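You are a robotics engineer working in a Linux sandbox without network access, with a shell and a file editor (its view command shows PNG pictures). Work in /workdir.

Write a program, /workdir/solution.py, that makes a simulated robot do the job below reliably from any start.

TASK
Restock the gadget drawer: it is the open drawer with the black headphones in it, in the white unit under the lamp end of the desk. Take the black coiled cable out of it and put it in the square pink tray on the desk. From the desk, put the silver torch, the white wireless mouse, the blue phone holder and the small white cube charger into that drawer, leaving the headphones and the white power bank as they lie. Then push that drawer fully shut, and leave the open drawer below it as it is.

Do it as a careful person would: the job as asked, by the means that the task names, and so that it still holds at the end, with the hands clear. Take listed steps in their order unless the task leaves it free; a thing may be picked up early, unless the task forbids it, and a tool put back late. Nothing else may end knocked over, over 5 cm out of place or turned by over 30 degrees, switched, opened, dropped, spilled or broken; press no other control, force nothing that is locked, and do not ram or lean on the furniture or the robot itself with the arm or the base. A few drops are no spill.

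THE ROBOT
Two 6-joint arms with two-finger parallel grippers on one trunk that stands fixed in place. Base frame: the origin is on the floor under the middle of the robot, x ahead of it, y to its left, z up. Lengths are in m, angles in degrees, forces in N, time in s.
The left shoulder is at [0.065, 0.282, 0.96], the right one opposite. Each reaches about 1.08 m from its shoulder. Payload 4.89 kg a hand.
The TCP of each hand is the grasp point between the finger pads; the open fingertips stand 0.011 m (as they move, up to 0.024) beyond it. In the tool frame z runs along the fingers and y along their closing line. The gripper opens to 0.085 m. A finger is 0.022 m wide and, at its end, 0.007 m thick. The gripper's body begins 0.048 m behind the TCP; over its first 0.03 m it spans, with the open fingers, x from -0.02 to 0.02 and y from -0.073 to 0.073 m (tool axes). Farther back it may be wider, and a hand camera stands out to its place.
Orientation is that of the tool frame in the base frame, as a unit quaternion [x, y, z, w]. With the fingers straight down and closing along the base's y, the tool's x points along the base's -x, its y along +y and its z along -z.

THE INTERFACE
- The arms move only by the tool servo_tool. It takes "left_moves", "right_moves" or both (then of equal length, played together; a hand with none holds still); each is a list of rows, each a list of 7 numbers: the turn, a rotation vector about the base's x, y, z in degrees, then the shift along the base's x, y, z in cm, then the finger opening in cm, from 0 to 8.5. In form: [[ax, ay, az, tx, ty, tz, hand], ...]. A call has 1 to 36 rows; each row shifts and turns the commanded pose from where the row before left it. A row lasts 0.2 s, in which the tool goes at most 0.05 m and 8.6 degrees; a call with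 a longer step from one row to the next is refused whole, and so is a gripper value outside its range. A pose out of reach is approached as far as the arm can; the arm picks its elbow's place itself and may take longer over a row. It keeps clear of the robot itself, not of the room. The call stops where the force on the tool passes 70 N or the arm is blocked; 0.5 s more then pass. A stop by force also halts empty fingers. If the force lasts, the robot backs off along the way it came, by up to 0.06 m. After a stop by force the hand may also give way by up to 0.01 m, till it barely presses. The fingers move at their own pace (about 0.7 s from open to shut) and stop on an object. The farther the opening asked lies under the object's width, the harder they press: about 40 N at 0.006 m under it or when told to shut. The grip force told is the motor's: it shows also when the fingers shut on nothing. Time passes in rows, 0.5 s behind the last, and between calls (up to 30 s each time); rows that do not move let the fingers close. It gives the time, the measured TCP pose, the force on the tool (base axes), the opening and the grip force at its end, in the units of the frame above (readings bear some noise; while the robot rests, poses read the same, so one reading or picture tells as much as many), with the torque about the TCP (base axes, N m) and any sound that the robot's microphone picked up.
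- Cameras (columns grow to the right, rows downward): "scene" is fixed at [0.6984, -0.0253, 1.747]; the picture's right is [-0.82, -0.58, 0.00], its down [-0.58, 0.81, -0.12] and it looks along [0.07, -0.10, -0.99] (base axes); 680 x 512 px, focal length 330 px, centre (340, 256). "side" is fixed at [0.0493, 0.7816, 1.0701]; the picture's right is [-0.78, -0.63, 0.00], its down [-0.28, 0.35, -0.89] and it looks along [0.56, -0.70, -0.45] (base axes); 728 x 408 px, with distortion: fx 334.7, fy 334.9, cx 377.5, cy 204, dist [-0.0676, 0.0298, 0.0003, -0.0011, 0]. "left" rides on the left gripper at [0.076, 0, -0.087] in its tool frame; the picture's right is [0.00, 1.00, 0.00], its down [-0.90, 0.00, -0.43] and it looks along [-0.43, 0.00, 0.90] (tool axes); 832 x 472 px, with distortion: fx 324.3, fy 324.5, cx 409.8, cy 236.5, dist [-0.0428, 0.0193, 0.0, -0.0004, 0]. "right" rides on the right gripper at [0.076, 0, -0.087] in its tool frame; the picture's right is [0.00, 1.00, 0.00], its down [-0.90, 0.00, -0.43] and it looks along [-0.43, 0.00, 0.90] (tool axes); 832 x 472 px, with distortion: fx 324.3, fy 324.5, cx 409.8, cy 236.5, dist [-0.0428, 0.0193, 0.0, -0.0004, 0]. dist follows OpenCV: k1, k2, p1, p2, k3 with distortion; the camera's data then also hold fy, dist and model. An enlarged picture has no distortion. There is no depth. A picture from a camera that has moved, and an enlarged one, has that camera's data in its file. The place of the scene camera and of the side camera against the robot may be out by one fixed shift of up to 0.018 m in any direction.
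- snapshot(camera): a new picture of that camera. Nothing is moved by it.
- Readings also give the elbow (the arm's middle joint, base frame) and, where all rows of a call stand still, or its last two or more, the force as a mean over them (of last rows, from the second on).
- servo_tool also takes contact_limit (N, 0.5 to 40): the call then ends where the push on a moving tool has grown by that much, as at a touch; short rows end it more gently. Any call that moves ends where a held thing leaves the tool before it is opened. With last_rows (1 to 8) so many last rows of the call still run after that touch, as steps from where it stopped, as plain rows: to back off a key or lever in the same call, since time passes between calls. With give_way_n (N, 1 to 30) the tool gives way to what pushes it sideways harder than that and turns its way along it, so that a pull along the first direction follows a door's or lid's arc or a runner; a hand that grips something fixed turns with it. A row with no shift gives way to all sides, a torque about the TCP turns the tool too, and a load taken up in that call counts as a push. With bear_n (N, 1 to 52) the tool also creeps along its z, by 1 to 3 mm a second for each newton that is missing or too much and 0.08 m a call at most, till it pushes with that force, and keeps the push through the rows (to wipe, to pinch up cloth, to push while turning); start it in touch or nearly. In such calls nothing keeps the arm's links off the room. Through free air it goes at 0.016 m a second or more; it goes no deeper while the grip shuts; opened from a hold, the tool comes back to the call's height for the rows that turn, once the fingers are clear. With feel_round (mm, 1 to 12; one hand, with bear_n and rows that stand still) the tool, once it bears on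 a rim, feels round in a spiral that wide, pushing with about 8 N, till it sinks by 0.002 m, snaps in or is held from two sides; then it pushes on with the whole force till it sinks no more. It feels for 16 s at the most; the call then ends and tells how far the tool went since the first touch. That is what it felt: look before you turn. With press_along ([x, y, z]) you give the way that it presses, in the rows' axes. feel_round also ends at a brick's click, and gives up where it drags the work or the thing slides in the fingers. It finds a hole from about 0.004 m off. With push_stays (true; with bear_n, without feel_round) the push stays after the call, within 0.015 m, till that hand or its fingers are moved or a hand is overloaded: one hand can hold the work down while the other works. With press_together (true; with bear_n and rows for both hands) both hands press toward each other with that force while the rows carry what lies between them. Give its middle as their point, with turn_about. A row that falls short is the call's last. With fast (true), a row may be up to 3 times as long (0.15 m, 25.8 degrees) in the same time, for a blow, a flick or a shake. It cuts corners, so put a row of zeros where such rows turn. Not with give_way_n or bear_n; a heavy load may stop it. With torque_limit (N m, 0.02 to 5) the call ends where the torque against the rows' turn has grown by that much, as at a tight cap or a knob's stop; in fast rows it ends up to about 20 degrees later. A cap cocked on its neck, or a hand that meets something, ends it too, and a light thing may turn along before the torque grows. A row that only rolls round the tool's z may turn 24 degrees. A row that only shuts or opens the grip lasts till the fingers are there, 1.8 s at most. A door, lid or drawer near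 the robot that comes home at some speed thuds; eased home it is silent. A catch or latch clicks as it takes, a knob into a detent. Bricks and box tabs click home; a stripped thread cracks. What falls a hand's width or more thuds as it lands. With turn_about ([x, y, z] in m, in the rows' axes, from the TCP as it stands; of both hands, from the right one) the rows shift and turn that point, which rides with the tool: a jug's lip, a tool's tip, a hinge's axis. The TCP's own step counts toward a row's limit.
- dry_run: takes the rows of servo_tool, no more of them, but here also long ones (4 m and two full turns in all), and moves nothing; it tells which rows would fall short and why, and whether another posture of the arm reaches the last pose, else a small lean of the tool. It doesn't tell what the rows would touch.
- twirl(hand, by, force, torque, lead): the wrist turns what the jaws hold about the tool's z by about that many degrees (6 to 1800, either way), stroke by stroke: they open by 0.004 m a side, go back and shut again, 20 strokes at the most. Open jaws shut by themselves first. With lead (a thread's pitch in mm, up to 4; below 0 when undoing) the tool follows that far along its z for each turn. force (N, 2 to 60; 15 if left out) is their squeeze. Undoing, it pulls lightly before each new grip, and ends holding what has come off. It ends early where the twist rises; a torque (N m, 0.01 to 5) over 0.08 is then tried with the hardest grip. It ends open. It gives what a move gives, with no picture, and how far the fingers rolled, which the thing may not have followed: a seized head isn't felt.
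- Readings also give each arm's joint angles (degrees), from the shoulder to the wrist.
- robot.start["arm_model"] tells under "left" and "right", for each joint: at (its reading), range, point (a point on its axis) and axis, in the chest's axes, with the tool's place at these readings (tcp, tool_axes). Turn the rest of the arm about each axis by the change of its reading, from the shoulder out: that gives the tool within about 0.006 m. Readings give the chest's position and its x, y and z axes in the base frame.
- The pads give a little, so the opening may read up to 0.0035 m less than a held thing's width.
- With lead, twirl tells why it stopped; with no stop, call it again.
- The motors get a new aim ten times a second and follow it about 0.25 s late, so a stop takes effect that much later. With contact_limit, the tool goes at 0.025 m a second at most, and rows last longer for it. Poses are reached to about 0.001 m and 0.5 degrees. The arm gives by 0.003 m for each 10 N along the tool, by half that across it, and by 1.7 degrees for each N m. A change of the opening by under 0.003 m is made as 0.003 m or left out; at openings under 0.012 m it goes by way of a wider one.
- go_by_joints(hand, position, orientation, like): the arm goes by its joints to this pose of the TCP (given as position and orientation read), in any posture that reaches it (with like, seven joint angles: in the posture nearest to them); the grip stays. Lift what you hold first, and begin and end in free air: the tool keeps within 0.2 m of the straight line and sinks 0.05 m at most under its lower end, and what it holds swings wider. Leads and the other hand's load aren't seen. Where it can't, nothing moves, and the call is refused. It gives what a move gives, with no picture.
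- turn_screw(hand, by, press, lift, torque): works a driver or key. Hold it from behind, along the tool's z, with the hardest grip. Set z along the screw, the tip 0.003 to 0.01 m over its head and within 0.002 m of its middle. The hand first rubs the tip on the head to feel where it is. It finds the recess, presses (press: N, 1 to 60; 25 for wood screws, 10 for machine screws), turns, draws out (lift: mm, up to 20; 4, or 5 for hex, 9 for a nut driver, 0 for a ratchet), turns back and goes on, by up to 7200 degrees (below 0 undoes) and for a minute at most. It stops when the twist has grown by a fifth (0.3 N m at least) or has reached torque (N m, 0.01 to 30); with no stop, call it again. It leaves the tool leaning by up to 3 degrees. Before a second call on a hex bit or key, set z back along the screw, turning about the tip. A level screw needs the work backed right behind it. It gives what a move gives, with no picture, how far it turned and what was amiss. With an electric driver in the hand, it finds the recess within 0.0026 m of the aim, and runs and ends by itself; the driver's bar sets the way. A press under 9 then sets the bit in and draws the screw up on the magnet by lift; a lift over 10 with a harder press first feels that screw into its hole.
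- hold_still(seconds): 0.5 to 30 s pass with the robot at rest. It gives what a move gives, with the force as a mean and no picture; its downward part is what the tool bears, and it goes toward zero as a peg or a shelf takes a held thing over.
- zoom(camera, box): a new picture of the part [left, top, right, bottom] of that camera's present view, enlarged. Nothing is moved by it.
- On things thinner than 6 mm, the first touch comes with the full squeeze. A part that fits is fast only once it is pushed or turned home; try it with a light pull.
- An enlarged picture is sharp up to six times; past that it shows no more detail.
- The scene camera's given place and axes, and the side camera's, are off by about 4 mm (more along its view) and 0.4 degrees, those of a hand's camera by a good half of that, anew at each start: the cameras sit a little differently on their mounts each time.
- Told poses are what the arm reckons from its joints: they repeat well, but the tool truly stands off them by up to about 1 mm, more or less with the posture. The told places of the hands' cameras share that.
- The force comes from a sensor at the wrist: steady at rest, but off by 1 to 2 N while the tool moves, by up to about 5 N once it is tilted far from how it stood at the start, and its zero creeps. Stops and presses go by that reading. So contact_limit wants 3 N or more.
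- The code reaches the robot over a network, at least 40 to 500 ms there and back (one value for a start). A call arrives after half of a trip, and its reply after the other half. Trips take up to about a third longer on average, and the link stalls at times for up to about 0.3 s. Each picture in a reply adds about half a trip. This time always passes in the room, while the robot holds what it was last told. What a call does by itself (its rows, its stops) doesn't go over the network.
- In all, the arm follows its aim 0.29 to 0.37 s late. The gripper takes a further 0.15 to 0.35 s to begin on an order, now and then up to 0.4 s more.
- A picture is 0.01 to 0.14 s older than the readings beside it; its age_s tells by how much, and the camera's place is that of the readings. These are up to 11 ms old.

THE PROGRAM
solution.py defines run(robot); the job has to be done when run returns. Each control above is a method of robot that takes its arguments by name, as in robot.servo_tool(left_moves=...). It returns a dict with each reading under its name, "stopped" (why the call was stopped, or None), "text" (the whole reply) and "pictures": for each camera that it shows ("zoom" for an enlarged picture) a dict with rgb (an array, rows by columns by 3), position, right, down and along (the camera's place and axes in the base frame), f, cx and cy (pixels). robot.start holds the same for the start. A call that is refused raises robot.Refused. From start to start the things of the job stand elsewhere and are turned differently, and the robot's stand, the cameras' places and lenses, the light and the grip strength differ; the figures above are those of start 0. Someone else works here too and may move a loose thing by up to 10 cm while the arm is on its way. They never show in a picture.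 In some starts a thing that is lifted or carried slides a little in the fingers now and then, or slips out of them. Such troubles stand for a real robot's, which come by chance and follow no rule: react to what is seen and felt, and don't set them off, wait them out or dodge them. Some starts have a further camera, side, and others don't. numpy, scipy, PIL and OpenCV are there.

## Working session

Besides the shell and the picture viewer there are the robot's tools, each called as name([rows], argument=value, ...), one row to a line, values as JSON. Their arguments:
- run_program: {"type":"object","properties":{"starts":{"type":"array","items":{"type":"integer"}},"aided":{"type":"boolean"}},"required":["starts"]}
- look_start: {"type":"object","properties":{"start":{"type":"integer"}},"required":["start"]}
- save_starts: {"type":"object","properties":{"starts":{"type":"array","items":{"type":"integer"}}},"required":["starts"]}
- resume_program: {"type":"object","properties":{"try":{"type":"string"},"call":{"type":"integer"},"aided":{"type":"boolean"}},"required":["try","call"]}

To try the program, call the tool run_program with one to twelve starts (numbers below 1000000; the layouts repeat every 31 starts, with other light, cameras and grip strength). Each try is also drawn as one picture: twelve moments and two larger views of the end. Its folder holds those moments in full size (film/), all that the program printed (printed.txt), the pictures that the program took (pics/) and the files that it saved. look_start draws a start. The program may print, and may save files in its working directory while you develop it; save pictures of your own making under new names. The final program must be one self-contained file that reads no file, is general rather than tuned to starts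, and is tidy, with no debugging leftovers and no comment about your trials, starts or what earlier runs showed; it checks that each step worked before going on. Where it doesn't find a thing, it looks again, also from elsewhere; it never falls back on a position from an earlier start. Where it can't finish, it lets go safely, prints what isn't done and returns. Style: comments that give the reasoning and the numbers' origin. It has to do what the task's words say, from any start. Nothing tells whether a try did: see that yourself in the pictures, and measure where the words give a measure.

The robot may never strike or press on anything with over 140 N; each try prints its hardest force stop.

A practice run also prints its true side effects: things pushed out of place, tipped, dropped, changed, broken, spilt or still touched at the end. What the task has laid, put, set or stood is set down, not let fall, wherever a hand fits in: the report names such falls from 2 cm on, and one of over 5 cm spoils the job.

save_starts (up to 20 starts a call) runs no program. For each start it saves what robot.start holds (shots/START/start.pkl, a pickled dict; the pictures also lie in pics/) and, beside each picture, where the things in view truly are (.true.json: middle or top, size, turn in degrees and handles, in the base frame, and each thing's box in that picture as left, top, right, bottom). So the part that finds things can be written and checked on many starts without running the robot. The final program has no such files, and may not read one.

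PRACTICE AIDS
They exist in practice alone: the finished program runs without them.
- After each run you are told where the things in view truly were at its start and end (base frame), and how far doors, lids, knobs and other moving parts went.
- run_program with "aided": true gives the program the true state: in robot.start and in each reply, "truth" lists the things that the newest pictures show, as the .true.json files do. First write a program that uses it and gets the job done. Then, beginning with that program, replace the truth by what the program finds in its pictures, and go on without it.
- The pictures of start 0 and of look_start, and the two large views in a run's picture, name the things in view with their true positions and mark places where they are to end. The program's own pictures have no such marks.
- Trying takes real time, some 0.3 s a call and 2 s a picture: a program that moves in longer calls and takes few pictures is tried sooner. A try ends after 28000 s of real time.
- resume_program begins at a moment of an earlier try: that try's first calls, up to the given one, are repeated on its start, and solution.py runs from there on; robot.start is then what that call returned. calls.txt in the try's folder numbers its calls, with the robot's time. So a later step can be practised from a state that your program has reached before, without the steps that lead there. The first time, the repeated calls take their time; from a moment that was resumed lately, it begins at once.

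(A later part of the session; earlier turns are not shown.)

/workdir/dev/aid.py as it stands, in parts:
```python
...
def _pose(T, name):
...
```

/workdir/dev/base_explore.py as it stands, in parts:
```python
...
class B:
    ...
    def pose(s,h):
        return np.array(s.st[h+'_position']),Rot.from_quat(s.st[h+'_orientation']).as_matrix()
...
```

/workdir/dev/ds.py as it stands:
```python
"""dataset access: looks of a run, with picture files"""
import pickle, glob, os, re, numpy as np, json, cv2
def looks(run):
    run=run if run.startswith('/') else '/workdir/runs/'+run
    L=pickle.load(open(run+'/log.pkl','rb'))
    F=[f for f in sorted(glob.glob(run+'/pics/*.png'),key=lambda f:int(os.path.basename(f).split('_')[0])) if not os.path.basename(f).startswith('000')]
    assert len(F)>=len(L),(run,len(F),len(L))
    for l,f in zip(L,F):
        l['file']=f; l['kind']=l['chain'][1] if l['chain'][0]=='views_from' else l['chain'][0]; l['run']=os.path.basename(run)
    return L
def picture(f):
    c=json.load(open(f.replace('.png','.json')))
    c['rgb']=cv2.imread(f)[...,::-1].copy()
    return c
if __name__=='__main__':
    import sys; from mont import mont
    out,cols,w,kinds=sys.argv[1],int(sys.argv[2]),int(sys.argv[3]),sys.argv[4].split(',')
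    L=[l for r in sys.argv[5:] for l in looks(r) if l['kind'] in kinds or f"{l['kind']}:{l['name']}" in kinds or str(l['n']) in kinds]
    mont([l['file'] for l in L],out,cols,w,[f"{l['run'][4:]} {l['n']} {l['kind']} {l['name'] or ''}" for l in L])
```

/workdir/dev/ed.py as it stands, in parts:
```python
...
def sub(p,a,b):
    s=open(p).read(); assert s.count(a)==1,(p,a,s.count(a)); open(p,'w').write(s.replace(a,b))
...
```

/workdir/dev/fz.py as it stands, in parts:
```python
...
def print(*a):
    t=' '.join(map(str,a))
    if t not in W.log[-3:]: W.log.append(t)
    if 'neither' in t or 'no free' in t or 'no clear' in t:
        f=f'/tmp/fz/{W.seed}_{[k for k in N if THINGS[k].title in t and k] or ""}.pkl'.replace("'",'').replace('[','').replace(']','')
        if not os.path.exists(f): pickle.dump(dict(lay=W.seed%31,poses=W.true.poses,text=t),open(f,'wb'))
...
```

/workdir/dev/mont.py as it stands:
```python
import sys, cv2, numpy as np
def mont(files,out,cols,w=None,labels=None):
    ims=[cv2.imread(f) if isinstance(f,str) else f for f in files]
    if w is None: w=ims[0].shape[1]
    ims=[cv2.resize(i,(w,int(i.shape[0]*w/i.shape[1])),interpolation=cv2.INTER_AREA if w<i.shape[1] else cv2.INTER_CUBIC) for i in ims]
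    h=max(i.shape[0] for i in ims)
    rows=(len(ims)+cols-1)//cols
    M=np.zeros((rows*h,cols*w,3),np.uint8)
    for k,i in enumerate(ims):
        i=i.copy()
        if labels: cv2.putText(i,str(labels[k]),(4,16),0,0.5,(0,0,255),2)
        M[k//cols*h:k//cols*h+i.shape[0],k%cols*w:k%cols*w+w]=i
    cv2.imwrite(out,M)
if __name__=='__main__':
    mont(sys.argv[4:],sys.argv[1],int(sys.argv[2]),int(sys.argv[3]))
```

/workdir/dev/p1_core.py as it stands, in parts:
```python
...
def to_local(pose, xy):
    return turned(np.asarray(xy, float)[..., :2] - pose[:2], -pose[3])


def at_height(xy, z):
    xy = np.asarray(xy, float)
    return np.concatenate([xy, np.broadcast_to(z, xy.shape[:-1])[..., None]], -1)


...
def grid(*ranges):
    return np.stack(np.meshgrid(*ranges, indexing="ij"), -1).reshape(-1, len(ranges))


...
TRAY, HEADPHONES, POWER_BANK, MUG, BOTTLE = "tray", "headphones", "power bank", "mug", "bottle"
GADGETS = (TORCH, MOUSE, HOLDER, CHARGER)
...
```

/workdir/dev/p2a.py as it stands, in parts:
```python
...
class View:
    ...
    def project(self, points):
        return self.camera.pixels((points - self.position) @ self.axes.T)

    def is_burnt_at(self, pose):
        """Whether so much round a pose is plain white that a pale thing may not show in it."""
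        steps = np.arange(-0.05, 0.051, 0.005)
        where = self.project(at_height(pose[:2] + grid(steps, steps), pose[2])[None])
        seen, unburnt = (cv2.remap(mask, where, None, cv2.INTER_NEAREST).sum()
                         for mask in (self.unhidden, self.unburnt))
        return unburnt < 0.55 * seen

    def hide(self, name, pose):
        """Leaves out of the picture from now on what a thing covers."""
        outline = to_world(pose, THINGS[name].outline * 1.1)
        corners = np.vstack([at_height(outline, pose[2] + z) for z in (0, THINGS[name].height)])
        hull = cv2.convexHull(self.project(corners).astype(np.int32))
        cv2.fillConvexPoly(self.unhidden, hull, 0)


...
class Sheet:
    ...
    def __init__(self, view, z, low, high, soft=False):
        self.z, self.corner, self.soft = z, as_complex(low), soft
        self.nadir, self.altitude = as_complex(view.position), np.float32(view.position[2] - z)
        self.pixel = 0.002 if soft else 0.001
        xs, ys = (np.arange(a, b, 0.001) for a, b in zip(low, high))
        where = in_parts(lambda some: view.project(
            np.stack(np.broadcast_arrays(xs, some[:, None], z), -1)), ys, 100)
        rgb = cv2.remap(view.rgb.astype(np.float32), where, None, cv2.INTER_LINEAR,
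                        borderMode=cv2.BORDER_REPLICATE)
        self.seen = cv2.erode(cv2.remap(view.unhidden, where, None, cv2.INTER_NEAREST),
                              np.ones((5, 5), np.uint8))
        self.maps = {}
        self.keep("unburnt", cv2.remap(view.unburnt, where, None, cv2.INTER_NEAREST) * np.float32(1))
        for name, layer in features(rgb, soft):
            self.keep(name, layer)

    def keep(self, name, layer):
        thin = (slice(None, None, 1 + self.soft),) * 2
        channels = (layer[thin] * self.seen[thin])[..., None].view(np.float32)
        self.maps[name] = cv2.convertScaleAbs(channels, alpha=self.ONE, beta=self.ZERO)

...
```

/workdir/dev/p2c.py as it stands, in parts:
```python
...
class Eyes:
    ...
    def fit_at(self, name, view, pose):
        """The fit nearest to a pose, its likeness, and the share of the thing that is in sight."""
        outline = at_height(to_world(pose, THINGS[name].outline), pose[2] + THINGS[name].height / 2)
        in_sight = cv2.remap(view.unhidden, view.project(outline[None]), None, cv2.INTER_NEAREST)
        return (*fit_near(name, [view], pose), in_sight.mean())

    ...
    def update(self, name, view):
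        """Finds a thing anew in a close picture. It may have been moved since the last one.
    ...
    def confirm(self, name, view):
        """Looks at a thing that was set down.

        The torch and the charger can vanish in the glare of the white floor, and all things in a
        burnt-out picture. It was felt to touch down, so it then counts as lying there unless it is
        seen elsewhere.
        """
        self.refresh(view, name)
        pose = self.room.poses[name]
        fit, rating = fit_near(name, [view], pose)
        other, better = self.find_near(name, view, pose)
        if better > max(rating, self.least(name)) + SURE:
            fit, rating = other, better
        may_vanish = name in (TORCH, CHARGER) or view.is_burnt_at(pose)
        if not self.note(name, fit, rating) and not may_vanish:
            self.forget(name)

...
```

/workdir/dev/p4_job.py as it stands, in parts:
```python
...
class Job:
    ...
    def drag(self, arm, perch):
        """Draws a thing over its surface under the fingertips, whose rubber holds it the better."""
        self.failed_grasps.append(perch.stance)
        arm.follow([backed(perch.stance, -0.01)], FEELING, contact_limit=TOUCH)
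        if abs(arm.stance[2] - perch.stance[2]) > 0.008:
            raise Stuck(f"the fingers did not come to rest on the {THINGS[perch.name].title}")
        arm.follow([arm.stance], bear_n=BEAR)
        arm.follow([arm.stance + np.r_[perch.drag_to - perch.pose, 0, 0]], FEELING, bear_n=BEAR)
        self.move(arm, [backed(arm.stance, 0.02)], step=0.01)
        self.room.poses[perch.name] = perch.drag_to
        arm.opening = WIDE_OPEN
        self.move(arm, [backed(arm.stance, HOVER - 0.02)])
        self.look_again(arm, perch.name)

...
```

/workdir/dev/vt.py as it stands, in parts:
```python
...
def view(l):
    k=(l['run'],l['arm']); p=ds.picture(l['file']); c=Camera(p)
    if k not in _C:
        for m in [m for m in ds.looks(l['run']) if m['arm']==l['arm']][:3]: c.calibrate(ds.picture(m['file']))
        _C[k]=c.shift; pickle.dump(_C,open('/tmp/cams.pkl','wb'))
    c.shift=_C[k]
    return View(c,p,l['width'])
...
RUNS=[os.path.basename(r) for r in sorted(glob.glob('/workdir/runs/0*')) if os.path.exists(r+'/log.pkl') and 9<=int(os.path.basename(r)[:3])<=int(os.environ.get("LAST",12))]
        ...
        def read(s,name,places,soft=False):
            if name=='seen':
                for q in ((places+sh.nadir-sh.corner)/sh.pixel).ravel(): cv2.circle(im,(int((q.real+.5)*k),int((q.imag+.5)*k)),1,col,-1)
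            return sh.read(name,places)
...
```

```bash
cd /workdir; cat dev/t20.py dev/sum3.py dev/fz.py; cat dev/ed.py; nproc; free -g; ls runs | sed 's/_.*//' | sort | uniq -c
```

```text
"""first desk survey of logged runs, optionally with one camera over-exposed"""
exec(open('/workdir/dev/vt.py').read())
mode=sys.argv[1]; top=float(sys.argv[2]); old=len(sys.argv)>4 and sys.argv[4]=='old'
if old: Sheet.vote=lambda s,p:(0.02+s.mean_near("seen",.04,p-s.nadir))/(abs(p-s.nadir)**2+s.altitude**2)**2
_pic=ds.picture; G={}
def pic(f):
    p=_pic(f); g=G.get(os.path.basename(f).split('_')[1][:-4],1)
    if g!=1: p['rgb']=np.clip(p['rgb']*g,0,255).astype(np.uint8)
    return p
st={}
for r in [r for r in RUNS if re.match(sys.argv[3],r)] if (re:=__import__('re')) else 0:
    L=ds.looks(r); S=[l for l in L if l['kind']=='survey_desk'][:6]
    ds.picture=_pic; [view(l) for l in (S[0],S[-1])]; G.clear()
    if mode in('left','right'):
        G[mode]=max(1,top/np.median(cv2.imread([l for l in S if l['arm']==mode][1]['file'])[50:220,200:630]))
    ds.picture=pic; V=[view(l) for l in S]
    T={}; [T.update(l['truth']) for l in S]
    room=Room(); room.drawer,room.desk=S[0]['drawer'],S[0]['desk']; e=Eyes(None,room)
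    leads=e.survey_desk(V,{TRAY,MUG,BOTTLE,*GADGETS}); o=[]
    for n in (TRAY,)+GADGETS+(MUG,BOTTLE):
        p=_pose(T,n)
        if p is None: continue
        if n in room.poses: k='ok' if np.linalg.norm((room.poses[n]-p)[:2])<(.03 if n in BYSTANDERS else .012) else 'WRONG'
        else:
            d=[np.linalg.norm((q-p)[:2])<.08 for m,q in leads if m==n]; k=f'lead{d.index(True)}' if any(d) else 'MISS'
        st.setdefault(n,[]).append(k)
        if k!='ok': o.append(f'{n}:{k}')
    if o: print(r,*o,flush=True)
for n,v in st.items(): print(n,{k:v.count(k) for k in sorted(set(v))},end='; ')
print()
import sys,glob,re,numpy as np
for r in sorted(glob.glob(f'/workdir/runs/{sys.argv[1]}*')):
    try: T=open(r+'/trace.txt').read().split('\n')
    except: print(r,'no trace'); continue
    out=[]
    for l in T:
        m=re.search(r'err \[(.*)\]',l); e=np.array(m.group(1).split(),float) if m else np.zeros(4)
        odd=('REJECTED' in l or 'False' in l or l.startswith(('Trouble','Giving','Not')) or 'refresh' in l and abs(e).max()>4 or (abs(e)>[4.5,4.5,2,6]).any() and ' mug ' not in l
             or l.startswith('   [') and 'thud' not in l or 'thud' in l and not re.search(r', 0\.3[56]\d*\]',l))
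        m=re.search(r'early (\S+)',l)
        if m and abs(float(m.group(1)))>.011: odd=True
        m=re.search(r' w (\S+) cost (\S+) gripw (\S+)',l)
        if m and (abs(float(m.group(1))-float(m.group(3)))>.0035 or float(m.group(2))>6): odd=True
        if ' approach ' in l and 'DRAG' not in l: odd=False
        if 'DRAG' in l: odd=True
        if odd: out.append('   '+re.sub(r'\s+',' ',l)[:150])
    print(r.split('/')[-1],T[-2:][0][:60]); print('\n'.join(out)) if out else 0
"""stand-in robot: kinematics only, truth-based eyes; finds logic / planner traps"""
import sys,time,traceback,builtins; sys.path.insert(0,'/workdir/dev')
exec(open('/workdir/dev/t_plan.py').read().split("def play")[0])
V=False
class FakeView:
    def __init__(s,arm):
        st=arm.stance; A=tool_axes(st); s.position=st[:3]+A@Camera.MOUNT; s.axes=Camera.AXES@A.T
    def sees(s,p):
        r=(p[:3]-s.position)@s.axes.T
        if r[2]<.02 or abs(r[0]/r[2])>1.25 or abs(r[1]/r[2])>.72: return False
        if p[2]<.7 and s.position[2]>DESK_Z:       # hidden by the desk
            x=p[:2]+(s.position[:2]-p[:2])*(DESK_Z-p[2])/(s.position[2]-p[2])
            if to_local(W.true.desk,x)[0]>0: return False
        return True
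    def hide(s,*a): pass
class World:
    class Refused(Exception): pass
    def __init__(s,seed,slip,move):
        global W; W=s
        s.seed=seed; s.rng=np.random.default_rng(seed); lay=seed%31
        job=make(lay); s.true=job.room; s.start=dict(job.link.robot.start); s.state={k:v for k,v in s.start.items() if k not in('pictures',)}
        s.arms={a.name:a for a in job.arms}; s.joblink=job.link
        s.cmd={n:(Rotation.from_quat(s.start[n+'_orientation']),np.array(s.start[n+'_position'])) for n in s.arms}
        s.width={n:.085 for n in s.arms}; s.held={n:None for n in s.arms}; s.slip,s.move=slip,move; s.log=[]; s.n=0; s.shut=False; s.pushing=False
        if seed>=31:
            for n in GADGETS+(CABLE,): s.scatter(n,.07 if n!=CABLE else .03,180)
    def free(s,name,p,edge=.004):
        w=s.true.heights(name); o=along_outline(THINGS[name].outline,.006); pts=to_world(p,np.vstack([o,o*.5]))
        if p[2]<.7:
            x,y=to_local(s.true.drawer,pts).T
            if x.min()<0 or abs(y).max()>.15: return False
        elif to_local(s.true.desk,p)[0]<.015: return False
        return w.clearance(at_height(pts,p[2]+.002)).min()>=edge
    def scatter(s,name,r,turn,p0=None,edge=.012,least=0.):
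        p0=s.true.poses[name] if p0 is None else p0
        for k in range(400):
            a=s.rng.uniform(0,360); p=p0+np.r_[turned([s.rng.uniform(least,r+k*.0003),0],a),0,s.rng.uniform(-1,1)*(turn+k/2)]
            p[2]=s.true.floor_at(p)
            if s.free(name,p,edge): s.true.poses[name]=p; return True
        return False
    def stance(s,n):
        R,p=s.cmd[n]; return np.r_[p,Rotation.from_matrix(R.as_matrix()@FINGERS_DOWN).as_euler('ZYX',degrees=True)*[1,-1,1]]
    def reachable(s,n,st):
        a=s.arms[n]; inward=np.r_[a.shoulder-st[:3],0,0,0]; inward/=np.linalg.norm(inward)
        return np.isfinite(a.posture(np.array([st,st+.004*inward,st-.01*inward,raised(st,.01),raised(st,-.01)]))[0]).any()
    def dry_run(s,**a):
        return dict(text='ok')
    def snapshot(s,camera): return {}
    def servo_tool(s,contact_limit=None,bear_n=None,**a):
        (k,rows),=a.items(); n=k.split('_')[0]; s.n+=1; stopped=None; text=''
        if len(rows)>36: raise s.Refused('rows')
        for r in rows:
            if np.linalg.norm(r[:3])>8.6 or np.linalg.norm(r[3:6])>5 or not 0<=r[6]<=8.5: raise s.Refused(f'row {r}')
        st=s.stance(n); tip=st[:3]+tool_axes(st)[:,2]*tip_reach(s.width[n]); perched=None
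        for name in GADGETS:
            p=s.true.poses.get(name); pe=THINGS[name].perch
            if p is not None and not s.held[n] and abs(s.width[n]-pe.width)<.001:
                z=p[2]+pe.point[2]; d=tool_axes(st)[:,2]; xy=tip[:2]+d[:2]*(z-tip[2])/d[2]
                if np.linalg.norm(xy-to_world(p,pe.point[:2]))<.012 and abs(tip[2]-z)<.1: perched=name; zp=z
        if bear_n and perched:
            shift=np.sum(rows,0)[3:5]/100
            if np.linalg.norm(shift)>.005:
                p=s.true.poses[perched]+np.r_[shift*s.rng.uniform(.85,1),0,0]; ok=s.free(perched,p,.0005); s.true.poses[perched]=p
                s.log.append(f'drag {perched} {shift.round(3)}' + ('' if ok else ' INTO SOMETHING'))
        world=s.true.heights(perched or (CABLE if not s.held[n] else None)); bumped=False; low=cv2.erode(world.height,np.ones((3,3)))
        for r in rows:
            old=s.cmd[n]; s.cmd[n]=(Rotation.from_rotvec(r[:3],degrees=True)*old[0],old[1]+np.array(r[3:6])/100); st=s.stance(n)
            if not s.pushing and not s.reachable(n,st): s.cmd[n]=old; text='out of reach'; s.log.append(f'REACH {n} {st.round(3)}'); break
            ask=r[6]/100; h=s.held[n]
            if h:
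                p=h.pose_at(st); over=to_local(s.true.desk,p)[0]>0 and p[2]>.7; p_=p.copy(); p_[2]=DESK_Z if over else DRAWER_Z
                o=along_outline(THINGS[h.name].outline,.006); top=max(s.true.floor_at(p_),world.height[world.cells(to_world(p,o*.97))].max())
                if p[2]<top-.0005 and r[5]<0:
                    s.cmd[n]=(s.cmd[n][0],s.cmd[n][1]+[0,0,min(top-p[2],-r[5]/100)]); stopped='touch'
                    if contact_limit is None: s.log.append(f'HARD TOUCH {h.name}')
                    break
                if ask>h.width+.001:
                    s.held[n]=None; p[2]=top; s.true.poses[h.name]=p
                    if top>s.true.floor_at(p_)+.003: s.log.append(f'LAID ON SOMETHING {h.name}')
                    s.width[n]=ask
                elif contact_limit is None and s.rng.random()<s.slip/30:
                    s.held[n]=None; s.width[n]=ask; x,y=to_local(s.true.drawer,p)
                    if over or (x>0 and abs(y)<.15): s.scatter(h.name,.03,60,p_,.002); s.log.append(f'slip {h.name} {s.true.poses.get(h.name,p).round(3)}')
                    else: s.log.append(f'slip FLOOR {h.name}')
                    stopped='left the tool'; break
                continue
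            if ask<s.width[n]-.002 and len(rows)==1:
                for name in (CABLE,)+GADGETS:
                    p=s.true.poses.get(name)
                    if p is None or st[2]-p[2]>.045: continue
                    for hold in THINGS[name].holds:
                        if np.linalg.norm(to_world(p,hold.point[:2])-st[:2])<.016 and abs(wrap(st[3]-p[3]-hold.turn,180))<12 and ask<hold.width<s.width[n] and not s.held[n]:
                            s.held[n]=Grasp(name,s.true.poses.pop(name),st,hold.width,0,0); s.width[n]=hold.width
                if s.held[n]: continue
            s.width[n]=ask
            if perched and contact_limit and (st[:3]+tool_axes(st)[:,2]*tip_reach(ask))[2]<zp-.001: s.cmd[n]=old; stopped='touch'; break
            if s.pushing:
                shut=to_local(s.true.drawer,s.true.desk)[0]+OVERHANG
                if contact_limit and to_local(s.true.drawer,st)[0]>shut-.025: s.shut=True; stopped='touch'; break
            elif not bumped and not any('slip' in l for l in s.log[-1:]):
                pts=st[:3]+hand_balls(ask)[:,:3]@tool_axes(st).T
                hit=low[world.cells(pts)]>pts[:,2]+.001
                if hit.any():
                    if contact_limit: s.cmd[n]=old; stopped='touch'; break
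                    s.log.append(f'BUMP {n} {st.round(3)} open {ask:.3f} at {pts[hit][0].round(3)} top {low[world.cells(pts)][hit][0]:.3f} balls {np.flatnonzero(hit)}'); bumped=True
        for m in s.arms:
            if m==n:
                R,p=s.cmd[m]; R=Rotation.from_rotvec(s.rng.normal(0,.15,3),degrees=True)*R; p=p+s.rng.normal(0,.0003,3)
                s.state[m+'_position']=p.tolist(); s.state[m+'_orientation']=R.as_quat().tolist(); s.cmd[m]=(R,p)
            s.state[m+'_gripper_width']=s.width[m]; s.state[m+'_gripper_force']=30. if s.held[m] else 0.
        return dict(s.state,stopped=stopped,text=text)
def noisy(p): return p+np.r_[W.rng.normal(0,.0008,2),0,W.rng.normal(0,.5)]
def look(self,arm):
    name=sys._getframe(1).f_locals.get('name')
    if name in W.true.poses and W.true.poses[name][2]>.7 and not W.true.is_home(name) and W.rng.random()<W.move:
        W.scatter(name,.09,float(os.environ.get("TURN",25)),least=.03,edge=float(os.environ.get("EDGE",.012))); W.log.append(f'moved {name} {W.true.poses[name].round(3)}')
    return FakeView(arm)
def seen(name,views,near,r):
    p=W.true.poses.get(name)
    return p is not None and any(v.sees(p) for v in views) and np.linalg.norm(p[:3]-near[:3])<r
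def fit_near(name,views,pose): return (noisy(W.true.poses[name]),.8) if seen(name,views,pose,.015) else (pose,.1)
def ff(self,views): self.room.drawer,self.room.desk=noisy(W.true.drawer)*[1,1,1,.3],W.true.desk+np.r_[W.rng.normal(0,.002,2),0,0]; self.room.desk[3]=self.room.drawer[3]; return True
def survey(self,views,names,z):
    frame,xr,yr=self.room.surface(z)
    leads=[]
    for n in names:
        p=W.true.poses.get(n)
        if p is not None and abs(p[2]-frame[2])<.01 and any(v.sees(p) for v in views):
            x,y=to_local(frame,p)
            if xr[0]<x<xr[1] and yr[0]<y<yr[1]:
                if n in BYSTANDERS or W.rng.random()<.8: self.note(n,noisy(p),.8)
                else: leads.append((n,noisy(p)))
    return leads
Eyes.look=look; Eyes.find_furniture=ff; Eyes.survey=survey; Eyes.drawer_gap=lambda s,v:0. if W.shut else .05
Eyes.find_near=lambda s,name,v,pose:(noisy(W.true.poses[name]),.8) if seen(name,[v],pose,.13) else (None,0.)
Eyes.fit_at=lambda s,name,v,pose:(*fit_near(name,[v],pose),float(v.sees(pose)))
Eyes.update_held=lambda s,h,st,v:s.refresh(v)
Eyes.mark_clutter=lambda s,v:setattr(s.room,'clutter',W.true.clutter)
Eyes.survey_drawer=lambda s,views,names:s.survey(views,[n for n in IN_DRAWER if n in names],DRAWER_Z)
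_sd=Job.shut_drawer
def sd(self): W.pushing=True; _sd(self)
Job.shut_drawer=sd
def print(*a):
    t=' '.join(map(str,a))
    if t not in W.log[-3:]: W.log.append(t)
    if 'neither' in t or 'no free' in t or 'no clear' in t:
        f=f'/tmp/fz/{W.seed}_{[k for k in N if THINGS[k].title in t and k] or ""}.pkl'.replace("'",'').replace('[','').replace(']','')
        if not os.path.exists(f): pickle.dump(dict(lay=W.seed%31,poses=W.true.poses,text=t),open(f,'wb'))
import os; os.makedirs('/tmp/fz',exist_ok=True)
def plain(l): return l[:4] in ('slip','move','The ') or 'slipped' in l or 'not close' in l
if __name__=='__main__':
    a,b,slip,move=int(sys.argv[1]),int(sys.argv[2]),float(sys.argv[3]),float(sys.argv[4]); good=0
    for seed in range(a,b):
        w=World(seed,slip,move); p0={k:v.copy() for k,v in w.true.poses.items()}; t=time.process_time()
        try: run(w)
        except Exception: w.log.append('CRASH '+traceback.format_exc())
        ok=w.shut and all(w.true.is_home(n) for n in (CABLE,)+GADGETS); good+=ok
        odd=[l for l in w.log if not plain(l)]
        if not ok or odd or b-a==1 or w.log[-1][:3]!='The':
            builtins.print(seed,'OK' if ok else 'FAIL',w.n,'calls %.0fs'%(time.process_time()-t)); [builtins.print('     ',l[:1500 if 'CRASH' in l else 190]) for k,l in enumerate(w.log) if b-a==1 or not plain(l) or not all(map(plain,w.log[k+1:k+3])) and l[:4] in('slip','move')]
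            builtins.print('      left:',{n:(w.true.poses[n]-np.r_[w.true.desk[:2],0,0]).round(3).tolist() for n in (CABLE,)+GADGETS if n in w.true.poses and not w.true.is_home(n)},'desk',w.true.desk[:2],flush=True)
    builtins.print('good',good,'of',b-a,'cpu',round(time.process_time()))
import os; os.chdir('/workdir/dev')
def sub(p,a,b):
    s=open(p).read(); assert s.count(a)==1,(p,a,s.count(a)); open(p,'w').write(s.replace(a,b))
def between(p,a,b,new):
    s=open(p).read(); i=s.index(a); j=s.index(b,i) if b else len(s); open(p,'w').write(s[:i]+new+s[j:])
2
               total        used        free      shared  buff/cache   available
Mem:               3           0           3           0           0           3
Swap:              0           0           0
      1 003
      1 004
      1 005
      1 006
      1 007
      1 008
      1 009
      4 010
     10 011
      9 012
      2 013
      8 014
      6 015
      1 016
     12 017
      8 018
     10 019
      4 020
     10 021
     12 022
      1 023
      4 024
     12 025
```

```bash
cd /workdir/dev; export OMP_NUM_THREADS=1; awk 'length>100{print FILENAME": "FNR": "length}' p1_core.py p2a.py p2b.py p2c.py p3_plan.py p4_job.py; cat vt.py | head -40
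(LAST=25 timeout 560 python3 t20.py none 0 '02[125]' > /tmp/t20_new.txt 2>&1 &) ; LAST=25 timeout 560 python3 t20.py none 0 '02[125]' old > /tmp/t20_old.txt 2>&1; sleep 10; echo NEW; cat /tmp/t20_new.txt; echo OLD; cat /tmp/t20_old.txt
```

```text
p2a.py: 204: 101
import sys,time,glob,os; sys.path.insert(0,'/workdir/dev')
import numpy; numpy.set_printoptions(suppress=True,linewidth=200,precision=4)
for f in ('p1_core','p2a','p2b','p2c','p3_plan'): exec(open(f'/workdir/dev/{f}.py').read())
import ds
from mont import mont
import pickle
_C=pickle.load(open('/tmp/cams.pkl','rb')) if os.path.exists('/tmp/cams.pkl') else {}
def view(l):
    k=(l['run'],l['arm']); p=ds.picture(l['file']); c=Camera(p)
    if k not in _C:
        for m in [m for m in ds.looks(l['run']) if m['arm']==l['arm']][:3]: c.calibrate(ds.picture(m['file']))
        _C[k]=c.shift; pickle.dump(_C,open('/tmp/cams.pkl','wb'))
    c.shift=_C[k]
    return View(c,p,l['width'])
def u8(a): return (np.clip(a,0,1)*255).astype(np.uint8)
def tile(ims,cols,out):
    h=max(i.shape[0] for i in ims); w=max(i.shape[1] for i in ims)
    o=np.zeros((-(-len(ims)//cols)*h,cols*w,3),np.uint8)
    for k,i in enumerate(ims):
        if i.ndim==2: i=np.dstack([i]*3)
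        o[k//cols*h:k//cols*h+i.shape[0],k%cols*w:k%cols*w+i.shape[1]]=i
    cv2.imwrite(out,o[...,::-1])
def edgepic(e):
    hsv=np.dstack([(np.angle(e)%(2*np.pi))/(2*np.pi)*179,np.full(e.shape,255),np.clip(abs(e),0,1)*255]).astype(np.uint8)
    return cv2.cvtColor(hsv,cv2.COLOR_HSV2RGB)
exec(open('/workdir/dev/aid.py').read().split("class _Robot")[0].split("np.set_printoptions")[1].split('\n',1)[1])
RUNS=[os.path.basename(r) for r in sorted(glob.glob('/workdir/runs/0*')) if os.path.exists(r+'/log.pkl') and 9<=int(os.path.basename(r)[:3])<=int(os.environ.get("LAST",12))]
def size(name): return np.linalg.norm(THINGS[name].outline,axis=1).max()
def sheet_at(v,p,r=.17):
    z=DESK_Z if p[2]>.6 else DRAWER_Z; sh=Sheet(v,z,p[:2]-r,p[:2]+r)
    x,y=np.meshgrid(*(np.arange(a,b,.001) for a,b in zip(p[:2]-r,p[:2]+r))); sh.rgb=cv2.remap(v.rgb.astype(np.float32),v.project(np.stack([x,y,np.full_like(x,z)],-1)),None,cv2.INTER_LINEAR); return sh
def draw(sh,parts,pose,im=None,k=3,col=(255,0,0)):
    if im is None: im=cv2.resize(u8(sh.rgb*.75),None,fx=k,fy=k,interpolation=cv2.INTER_CUBIC)
    class Spy:
        altitude=sh.altitude; soft=False
        def read(s,name,places,soft=False):
            if name=='seen':
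                for q in ((places+sh.nadir-sh.corner)/sh.pixel).ravel(): cv2.circle(im,(int((q.real+.5)*k),int((q.imag+.5)*k)),1,col,-1)
            return sh.read(name,places)
    p=np.array(pose,np.float32)[None]
NEW
021_start66 charger:lead0
021_start69 torch:lead0
021_start71 charger:lead0
021_start84 charger:lead0
021_start92 charger:lead0
022_start74 charger:lead0
025_start93 mouse:lead0
tray {'ok': 34}; torch {'lead0': 1, 'ok': 33}; mouse {'lead0': 1, 'ok': 33}; holder {'ok': 34}; charger {'lead0': 5, 'ok': 29}; mug {'ok': 34}; bottle {'ok': 34}; 
OLD
021_start65 charger:lead0
021_start66 charger:lead0
021_start69 torch:lead0
021_start71 charger:lead0
021_start84 charger:lead0
021_start92 charger:lead0
022_start74 charger:lead0
025_start93 tray:MISS mouse:lead0 charger:MISS
tray {'MISS': 1, 'ok': 33}; torch {'lead0': 1, 'ok': 33}; mouse {'lead0': 1, 'ok': 33}; holder {'ok': 34}; charger {'MISS': 1, 'lead0': 6, 'ok': 27}; mug {'ok': 34}; bottle {'ok': 34}; 
```

```bash
cd /workdir/dev; export OMP_NUM_THREADS=1
(LAST=25 timeout 560 python3 t20.py left 330 '02[12]' > /tmp/t20_l.txt 2>&1 &) ; LAST=25 timeout 560 python3 t20.py right 330 '02[12]' > /tmp/t20_r.txt 2>&1; sleep 15; echo LEFT; cat /tmp/t20_l.txt; echo RIGHT; cat /tmp/t20_r.txt
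```

```text
LEFT
021_start64 charger:lead0
021_start65 tray:lead0 charger:lead0 mug:MISS
021_start66 tray:lead0 charger:lead0 mug:MISS
021_start68 charger:lead0
021_start69 mug:MISS
021_start71 charger:lead0
021_start84 tray:MISS charger:lead0 mug:MISS
021_start92 mug:MISS
022_start72 mug:MISS
022_start73 mug:MISS
022_start74 charger:lead0
022_start76 charger:lead0 mug:MISS
022_start77 mug:MISS
022_start78 tray:MISS torch:lead0 mug:MISS
022_start79 charger:lead0
022_start80 mug:MISS
022_start81 mug:MISS
022_start82 mug:MISS
022_start83 charger:WRONG
tray {'MISS': 2, 'lead0': 2, 'ok': 18}; torch {'lead0': 1, 'ok': 21}; mouse {'ok': 22}; holder {'ok': 22}; charger {'WRONG': 1, 'lead0': 9, 'ok': 12}; mug {'MISS': 13, 'ok': 9}; bottle {'ok': 22}; 
RIGHT
021_start64 torch:lead0
021_start66 torch:lead0
021_start67 torch:lead0
021_start68 torch:lead0
021_start69 torch:lead0
021_start70 torch:lead0
021_start71 charger:lead0
021_start84 charger:lead0
021_start92 torch:lead0
022_start72 tray:lead0 torch:lead0
022_start73 torch:lead0
022_start74 torch:lead0
022_start76 torch:lead0
022_start79 torch:lead0
022_start80 torch:lead0
022_start81 torch:lead0
022_start82 torch:lead0
022_start83 torch:lead0 charger:lead0
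tray {'lead0': 1, 'ok': 21}; torch {'lead0': 16, 'ok': 6}; mouse {'ok': 22}; holder {'ok': 22}; charger {'lead0': 3, 'ok': 19}; mug {'ok': 22}; bottle {'ok': 22}; 
```

```bash
cd /workdir/dev; export OMP_NUM_THREADS=1; cat > t21.py <<'E'
exec(open('/workdir/dev/vt.py').read())
import re
R={}
for r in RUNS:
    if not re.match('0(1[7-9]|2[125])',r): continue
    L=ds.looks(r); T={}
    for l in L[::-1]: T.update(l['truth'])
    d=L[-1]['desk']
    for n in (MUG,BOTTLE,TRAY)+GADGETS:
        p=_pose(T,n)
        if p is not None: R.setdefault(n,[]).append(to_local(d,p))
for n,v in R.items(): v=np.array(v); print(n,len(v),v.min(0),v.max(0))
E
LAST=25 python3 t21.py; cat /workdir/runs/025_start93/trace.txt | head -60
```

```text
mug 55 [ 0.309 -0.006] [0.3165 0.0063]
bottle 55 [0.2483 0.1045] [0.2569 0.1161]
tray 55 [ 0.1339 -0.3247] [ 0.1428 -0.3144]
torch 55 [ 0.0555 -0.781 ] [ 0.248  -0.4911]
mouse 55 [ 0.0318 -0.6568] [ 0.2378 -0.446 ]
holder 55 [ 0.0254 -0.213 ] [ 0.2563 -0.1353]
charger 55 [ 0.0192 -0.401 ] [0.27   0.0193]
[4] t=3.6 find_furniture True
      note survey tray [ 0.882  0.445  0.734 90.026] 0.23 REJECTED err [  6.9 514.7   0.  -90. ]
      note survey mug [1.036 0.234 0.734 4.178] 0.42 ok err [-14.  -15.7   0.    0.2]
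      note survey bottle [0.991 0.355 0.734 0.716] 0.91 ok err [ 1.  -4.8  0.  -0.3]
      note survey holder [  0.864   0.038   0.734 184.427] 0.57 ok err [ 1.1 -1.3  0.   0.4]
      note survey mouse [  0.98   -0.228   0.734 102.087] 0.44 REJECTED err [ 4.2 -1.8  0.   1.1]
      note survey torch [ 0.836 -0.464  0.734 17.961] 0.60 ok err [ 2.3 -3.8  0.  -0. ]
      note survey charger [  0.75    0.413   0.734 270.668] 0.30 REJECTED err [-198.6  298.7    0.   117.7]
      note inspect tray None 0.00 REJECTED
      note inspect mouse [  0.979  -0.228   0.734 100.475] 0.81 ok err [ 3.2 -2.3  0.  -0.5]
      note inspect charger [  0.856   0.355   0.734 189.474] 0.32 REJECTED err [-93.  241.2   0.   36.5]
      note inspect charger [  1.011  -0.422   0.734 181.906] 0.34 REJECTED err [  62.2 -536.3    0.    28.9]
      note survey headphones [ 0.703  0.248  0.287 -0.047] 0.55 ok err [ 3.  -1.9  0.  -0. ]
      note survey power bank [0.437 0.168 0.287 3.115] 0.31 REJECTED err [-33.5  -2.5   0.    0.1]
      note survey cable [  0.417   0.304   0.287 256.731] 0.67 ok err [ 4.  -1.   0.   0.7]
      note survey tray [ 0.886 -0.084  0.734 90.026] 0.23 REJECTED err [ 11.1 -14.3   0.  -90. ]
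      note survey charger [  1.076  -0.507   0.734 267.425] 0.28 REJECTED err [ 126.8 -620.7    0.   114.4]
      note inspect tray [ 0.876 -0.072  0.734  0.   ] 0.79 ok err [ 0.6 -1.8  0.   0. ]
      note inspect charger [  1.011  -0.422   0.734 181.906] 0.33 REJECTED err [  62.2 -536.3    0.    28.9]
      note inspect charger [ 0.758 -0.521  0.734  5.405] 0.28 REJECTED err [-191.2 -634.8    0.  -147.6]
      note survey power bank [0.472 0.17  0.287 2.577] 0.46 ok err [ 1.7 -0.5  0.  -0.4]
      note update cable [  0.415   0.305   0.287 256.32 ] 0.73 ok err [ 1.7 -0.5  0.   0.3]
[96] t=157.2 still_there cable True
[96] t=157.2 approach cable left stance [0.443 0.305 0.314] [406.  -7.  -0.] open 0.037 w 0.013 cost 0.8 gripw 0.0368
[99] t=163.8 take cable left stance [0.443 0.305 0.315] [46. -7. -0.] open 0.037 w 0.013 cost 0.8 gripw 0.0136
      release cable [ 0.868 -0.074  0.738 36.   ] early -0.0004
      note confirm cable [ 0.868 -0.074  0.738 33.943] 0.53 ok err [ 0.1 -0.3  0.  -0.1]
      note update torch [ 0.836 -0.461  0.734 17.045] 0.87 ok err [ 1.8 -1.3  0.  -1. ]
[116] t=198.7 still_there torch True
[116] t=198.7 approach torch right stance [ 0.836 -0.461  0.76 ] [17.  0.  0.] open 0.054 w 0.03 cost 0.0 gripw 0.0544
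[119] t=206.5 take torch right stance [ 0.836 -0.461  0.76 ] [17.  0. -0.] open 0.054 w 0.03 cost 0.0 gripw 0.0296
      release torch [ 0.788  0.079  0.734 80.021] early 0.0004
      note confirm torch [ 0.789  0.078  0.734 79.031] 0.91 ok err [ 1.6 -0.3  0.  -1. ]
      note update torch [ 0.788  0.078  0.734 79.691] 0.50 ok err [ 1.1 -0.3  0.  -0.3]
[135] t=235.8 still_there torch True
[135] t=235.8 approach torch left stance [0.788 0.078 0.76 ] [80.  0.  0.] open 0.054 w 0.03 cost 0.0 gripw 0.0541
[138] t=243.6 take torch left stance [0.788 0.078 0.76 ] [80.  0. -0.] open 0.054 w 0.03 cost 0.0 gripw 0.0296
      release torch [ 0.474  0.316  0.287 -0.209] early 0.0005
      note confirm torch [ 0.474  0.316  0.287 -0.209] 0.79 ok err [ 0.7 -1.5  0.   0.8]
      note update mouse [ 0.976 -0.229  0.734 99.446] 0.76 ok err [ 0.2 -2.8  0.  -1.6]
[155] t=278.9 still_there mouse True
[155] t=278.9 approach mouse right stance [ 0.976 -0.234  0.761] [279.  -7.   7.] open 0.084 w 0.06 cost 2.8 gripw 0.0851
[158] t=286.1 take mouse right stance [ 0.976 -0.235  0.762] [-81.  -7.   7.] open 0.084 w 0.06 cost 2.8 gripw 0.0608
      release mouse [  0.788   0.079   0.734 100.021] early 0.0037
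      note confirm mouse [  0.787   0.079   0.734 102.079] 0.73 ok err [ 0.1 -2.3  0.   0.1]
      note update mouse [  0.788   0.079   0.734 101.572] 0.68 ok err [ 0.6 -1.8  0.  -0.4]
[174] t=313.6 still_there mouse True
[174] t=313.6 approach mouse left stance [0.788 0.075 0.756] [282.   0.   0.] open 0.084 w 0.06 cost 0.0 gripw 0.0851
[177] t=320.8 take mouse left stance [0.789 0.076 0.755] [-78.   0.  -0.] open 0.084 w 0.06 cost 0.0 gripw 0.0611
      release mouse [  0.576   0.25    0.287 179.791] early 0.0
      note confirm mouse [  0.575   0.251   0.287 180.821] 0.75 ok err [ 1.5 -0.3  0.   0.8]
      note update holder [ 0.883  0.034  0.734 48.162] 0.26 REJECTED err [20.1 -5.3  0.  44.2]
Trouble: the blue phone holder is not where it was
      note survey holder [  0.864   0.038   0.734 185.356] 0.52 ok err [ 1.1 -0.8  0.   1.4]
      note update holder [0.863 0.039 0.734 3.715] 0.59 ok err [ 0.1 -0.3  0.  -0.3]
[216] t=390.1 still_there holder True
[216] t=390.1 approach holder left stance [0.863 0.04  0.757] [94. -7.  0.] open 0.083 w 0.059 cost 0.7 gripw 0.0848
[219] t=396.8 take holder left stance [0.862 0.041 0.757] [94. -7.  0.] open 0.083 w 0.059 cost 0.7 gripw 0.0592
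      release holder [ 0.462  0.25   0.287 -0.209] early 0.0002
      note confirm holder [ 0.462  0.251  0.287 -0.209] 0.75 ok err [ 0.5  0.6  0.  -0.2]
```

```bash
cd /workdir/dev; export OMP_NUM_THREADS=1; python3 - <<'E'
from ed import *
sub('p2a.py','''        self.seen = cv2.erode(cv2.remap(view.unhidden, where, None, cv2.INTER_NEAREST),
                              np.ones((5, 5), np.uint8))
        self.maps = {}
        self.keep("unburnt", cv2.remap(view.unburnt, where, None, cv2.INTER_NEAREST) * np.float32(1))
''','''        unhidden, unburnt = view.masks_at(where)
        self.seen = cv2.erode(unhidden, np.ones((5, 5), np.uint8))
        self.maps = {}
        self.keep("unburnt", unburnt.astype(np.float32))
''')
sub('p2a.py','''    def is_burnt_at(self, pose):
        """Whether so much round a pose is plain white that a pale thing may not show in it."""
        steps = np.arange(-0.05, 0.051, 0.005)
        where = self.project(at_height(pose[:2] + grid(steps, steps), pose[2])[None])
        seen, unburnt = (cv2.remap(mask, where, None, cv2.INTER_NEAREST).sum()
                         for mask in (self.unhidden, self.unburnt))
        return unburnt < 0.55 * seen
''','''    def masks_at(self, pixels):
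        return [cv2.remap(mask, pixels, None, cv2.INTER_NEAREST)
                for mask in (self.unhidden, self.unburnt)]

    def is_burnt_at(self, pose):
        """Whether so much round a pose is plain white that a pale thing may not show in it."""
        steps = np.arange(-0.05, 0.051, 0.005)
        points = at_height(pose[:2] + grid(steps, steps), pose[2])
        unhidden, unburnt = self.masks_at(self.project(points[None]))
        return unburnt.sum() < 0.55 * unhidden.sum()
''')
sub('p2c.py','''        in_sight = cv2.remap(view.unhidden, view.project(outline[None]), None, cv2.INTER_NEAREST)
''','''        in_sight, _ = view.masks_at(view.project(outline[None]))
''')
sub('p2c.py','''        The torch and the charger can vanish in the glare of the white floor, and all things in a
        burnt-out picture. It was felt to touch down, so it then counts as lying there unless it is
        seen elsewhere.
''','''        The torch and the charger can vanish in the glare of the white floor, and anything can in
        a burnt-out picture. Such a thing was felt to touch down, so it counts as lying there
        unless it is seen elsewhere.
''')
sub('p4_job.py','''"""Draws a thing over its surface under the fingertips, whose rubber holds it the better."""''','''"""Slides a thing along under the fingertips: their rubber grips it better than the desk."""''')
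sub('fz.py','''    def hide(s,*a): pass''','''    def hide(s,*a): pass
    def is_burnt_at(s,p): return False''')
E
awk 'length>100{print FILENAME": "FNR": "length}' p1_core.py p2a.py p2b.py p2c.py p3_plan.py p4_job.py; LAST=25 python3 t20.py none 0 '025_start93'; python3 build.py log; python3 - <<'E'
import glob,cv2,numpy as np,os,re
o=[]
for r in sorted(glob.glob('/workdir/runs/0*')):
    if int(os.path.basename(r)[:3])<11: continue
    for h in('left','right'):
        f=sorted(glob.glob(r+f'/pics/*_{h}.png'))
        if len(f)<5: continue
        im=cv2.imread(f[4 if h=='left' else 2])[50:220,200:630]
        o.append(((im.min(2)>250).mean().round(2),os.path.basename(r),h))
print(sorted(o)[::-1][:14])
E
```

```text
025_start93 mouse:lead0
tray {'ok': 1}; torch {'ok': 1}; mouse {'lead0': 1}; holder {'ok': 1}; charger {'ok': 1}; mug {'ok': 1}; bottle {'ok': 1}; 
log 2143 lines
[(np.float64(0.88), '025_start93', 'left'), (np.float64(0.67), '025_start88', 'right'), (np.float64(0.67), '011_start10', 'left'), (np.float64(0.6), '022_start78', 'right'), (np.float64(0.56), '015_start30', 'left'), (np.float64(0.52), '021_start84', 'right'), (np.float64(0.46), '017_start39', 'left'), (np.float64(0.41), '011_start7', 'right'), (np.float64(0.39), '012_start21', 'right'), (np.float64(0.34), '020_start63', 'left'), (np.float64(0.3), '014_start30', 'left'), (np.float64(0.26), '021_start71', 'left'), (np.float64(0.21), '021_start67', 'right'), (np.float64(0.2), '019_start55', 'left')]
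```

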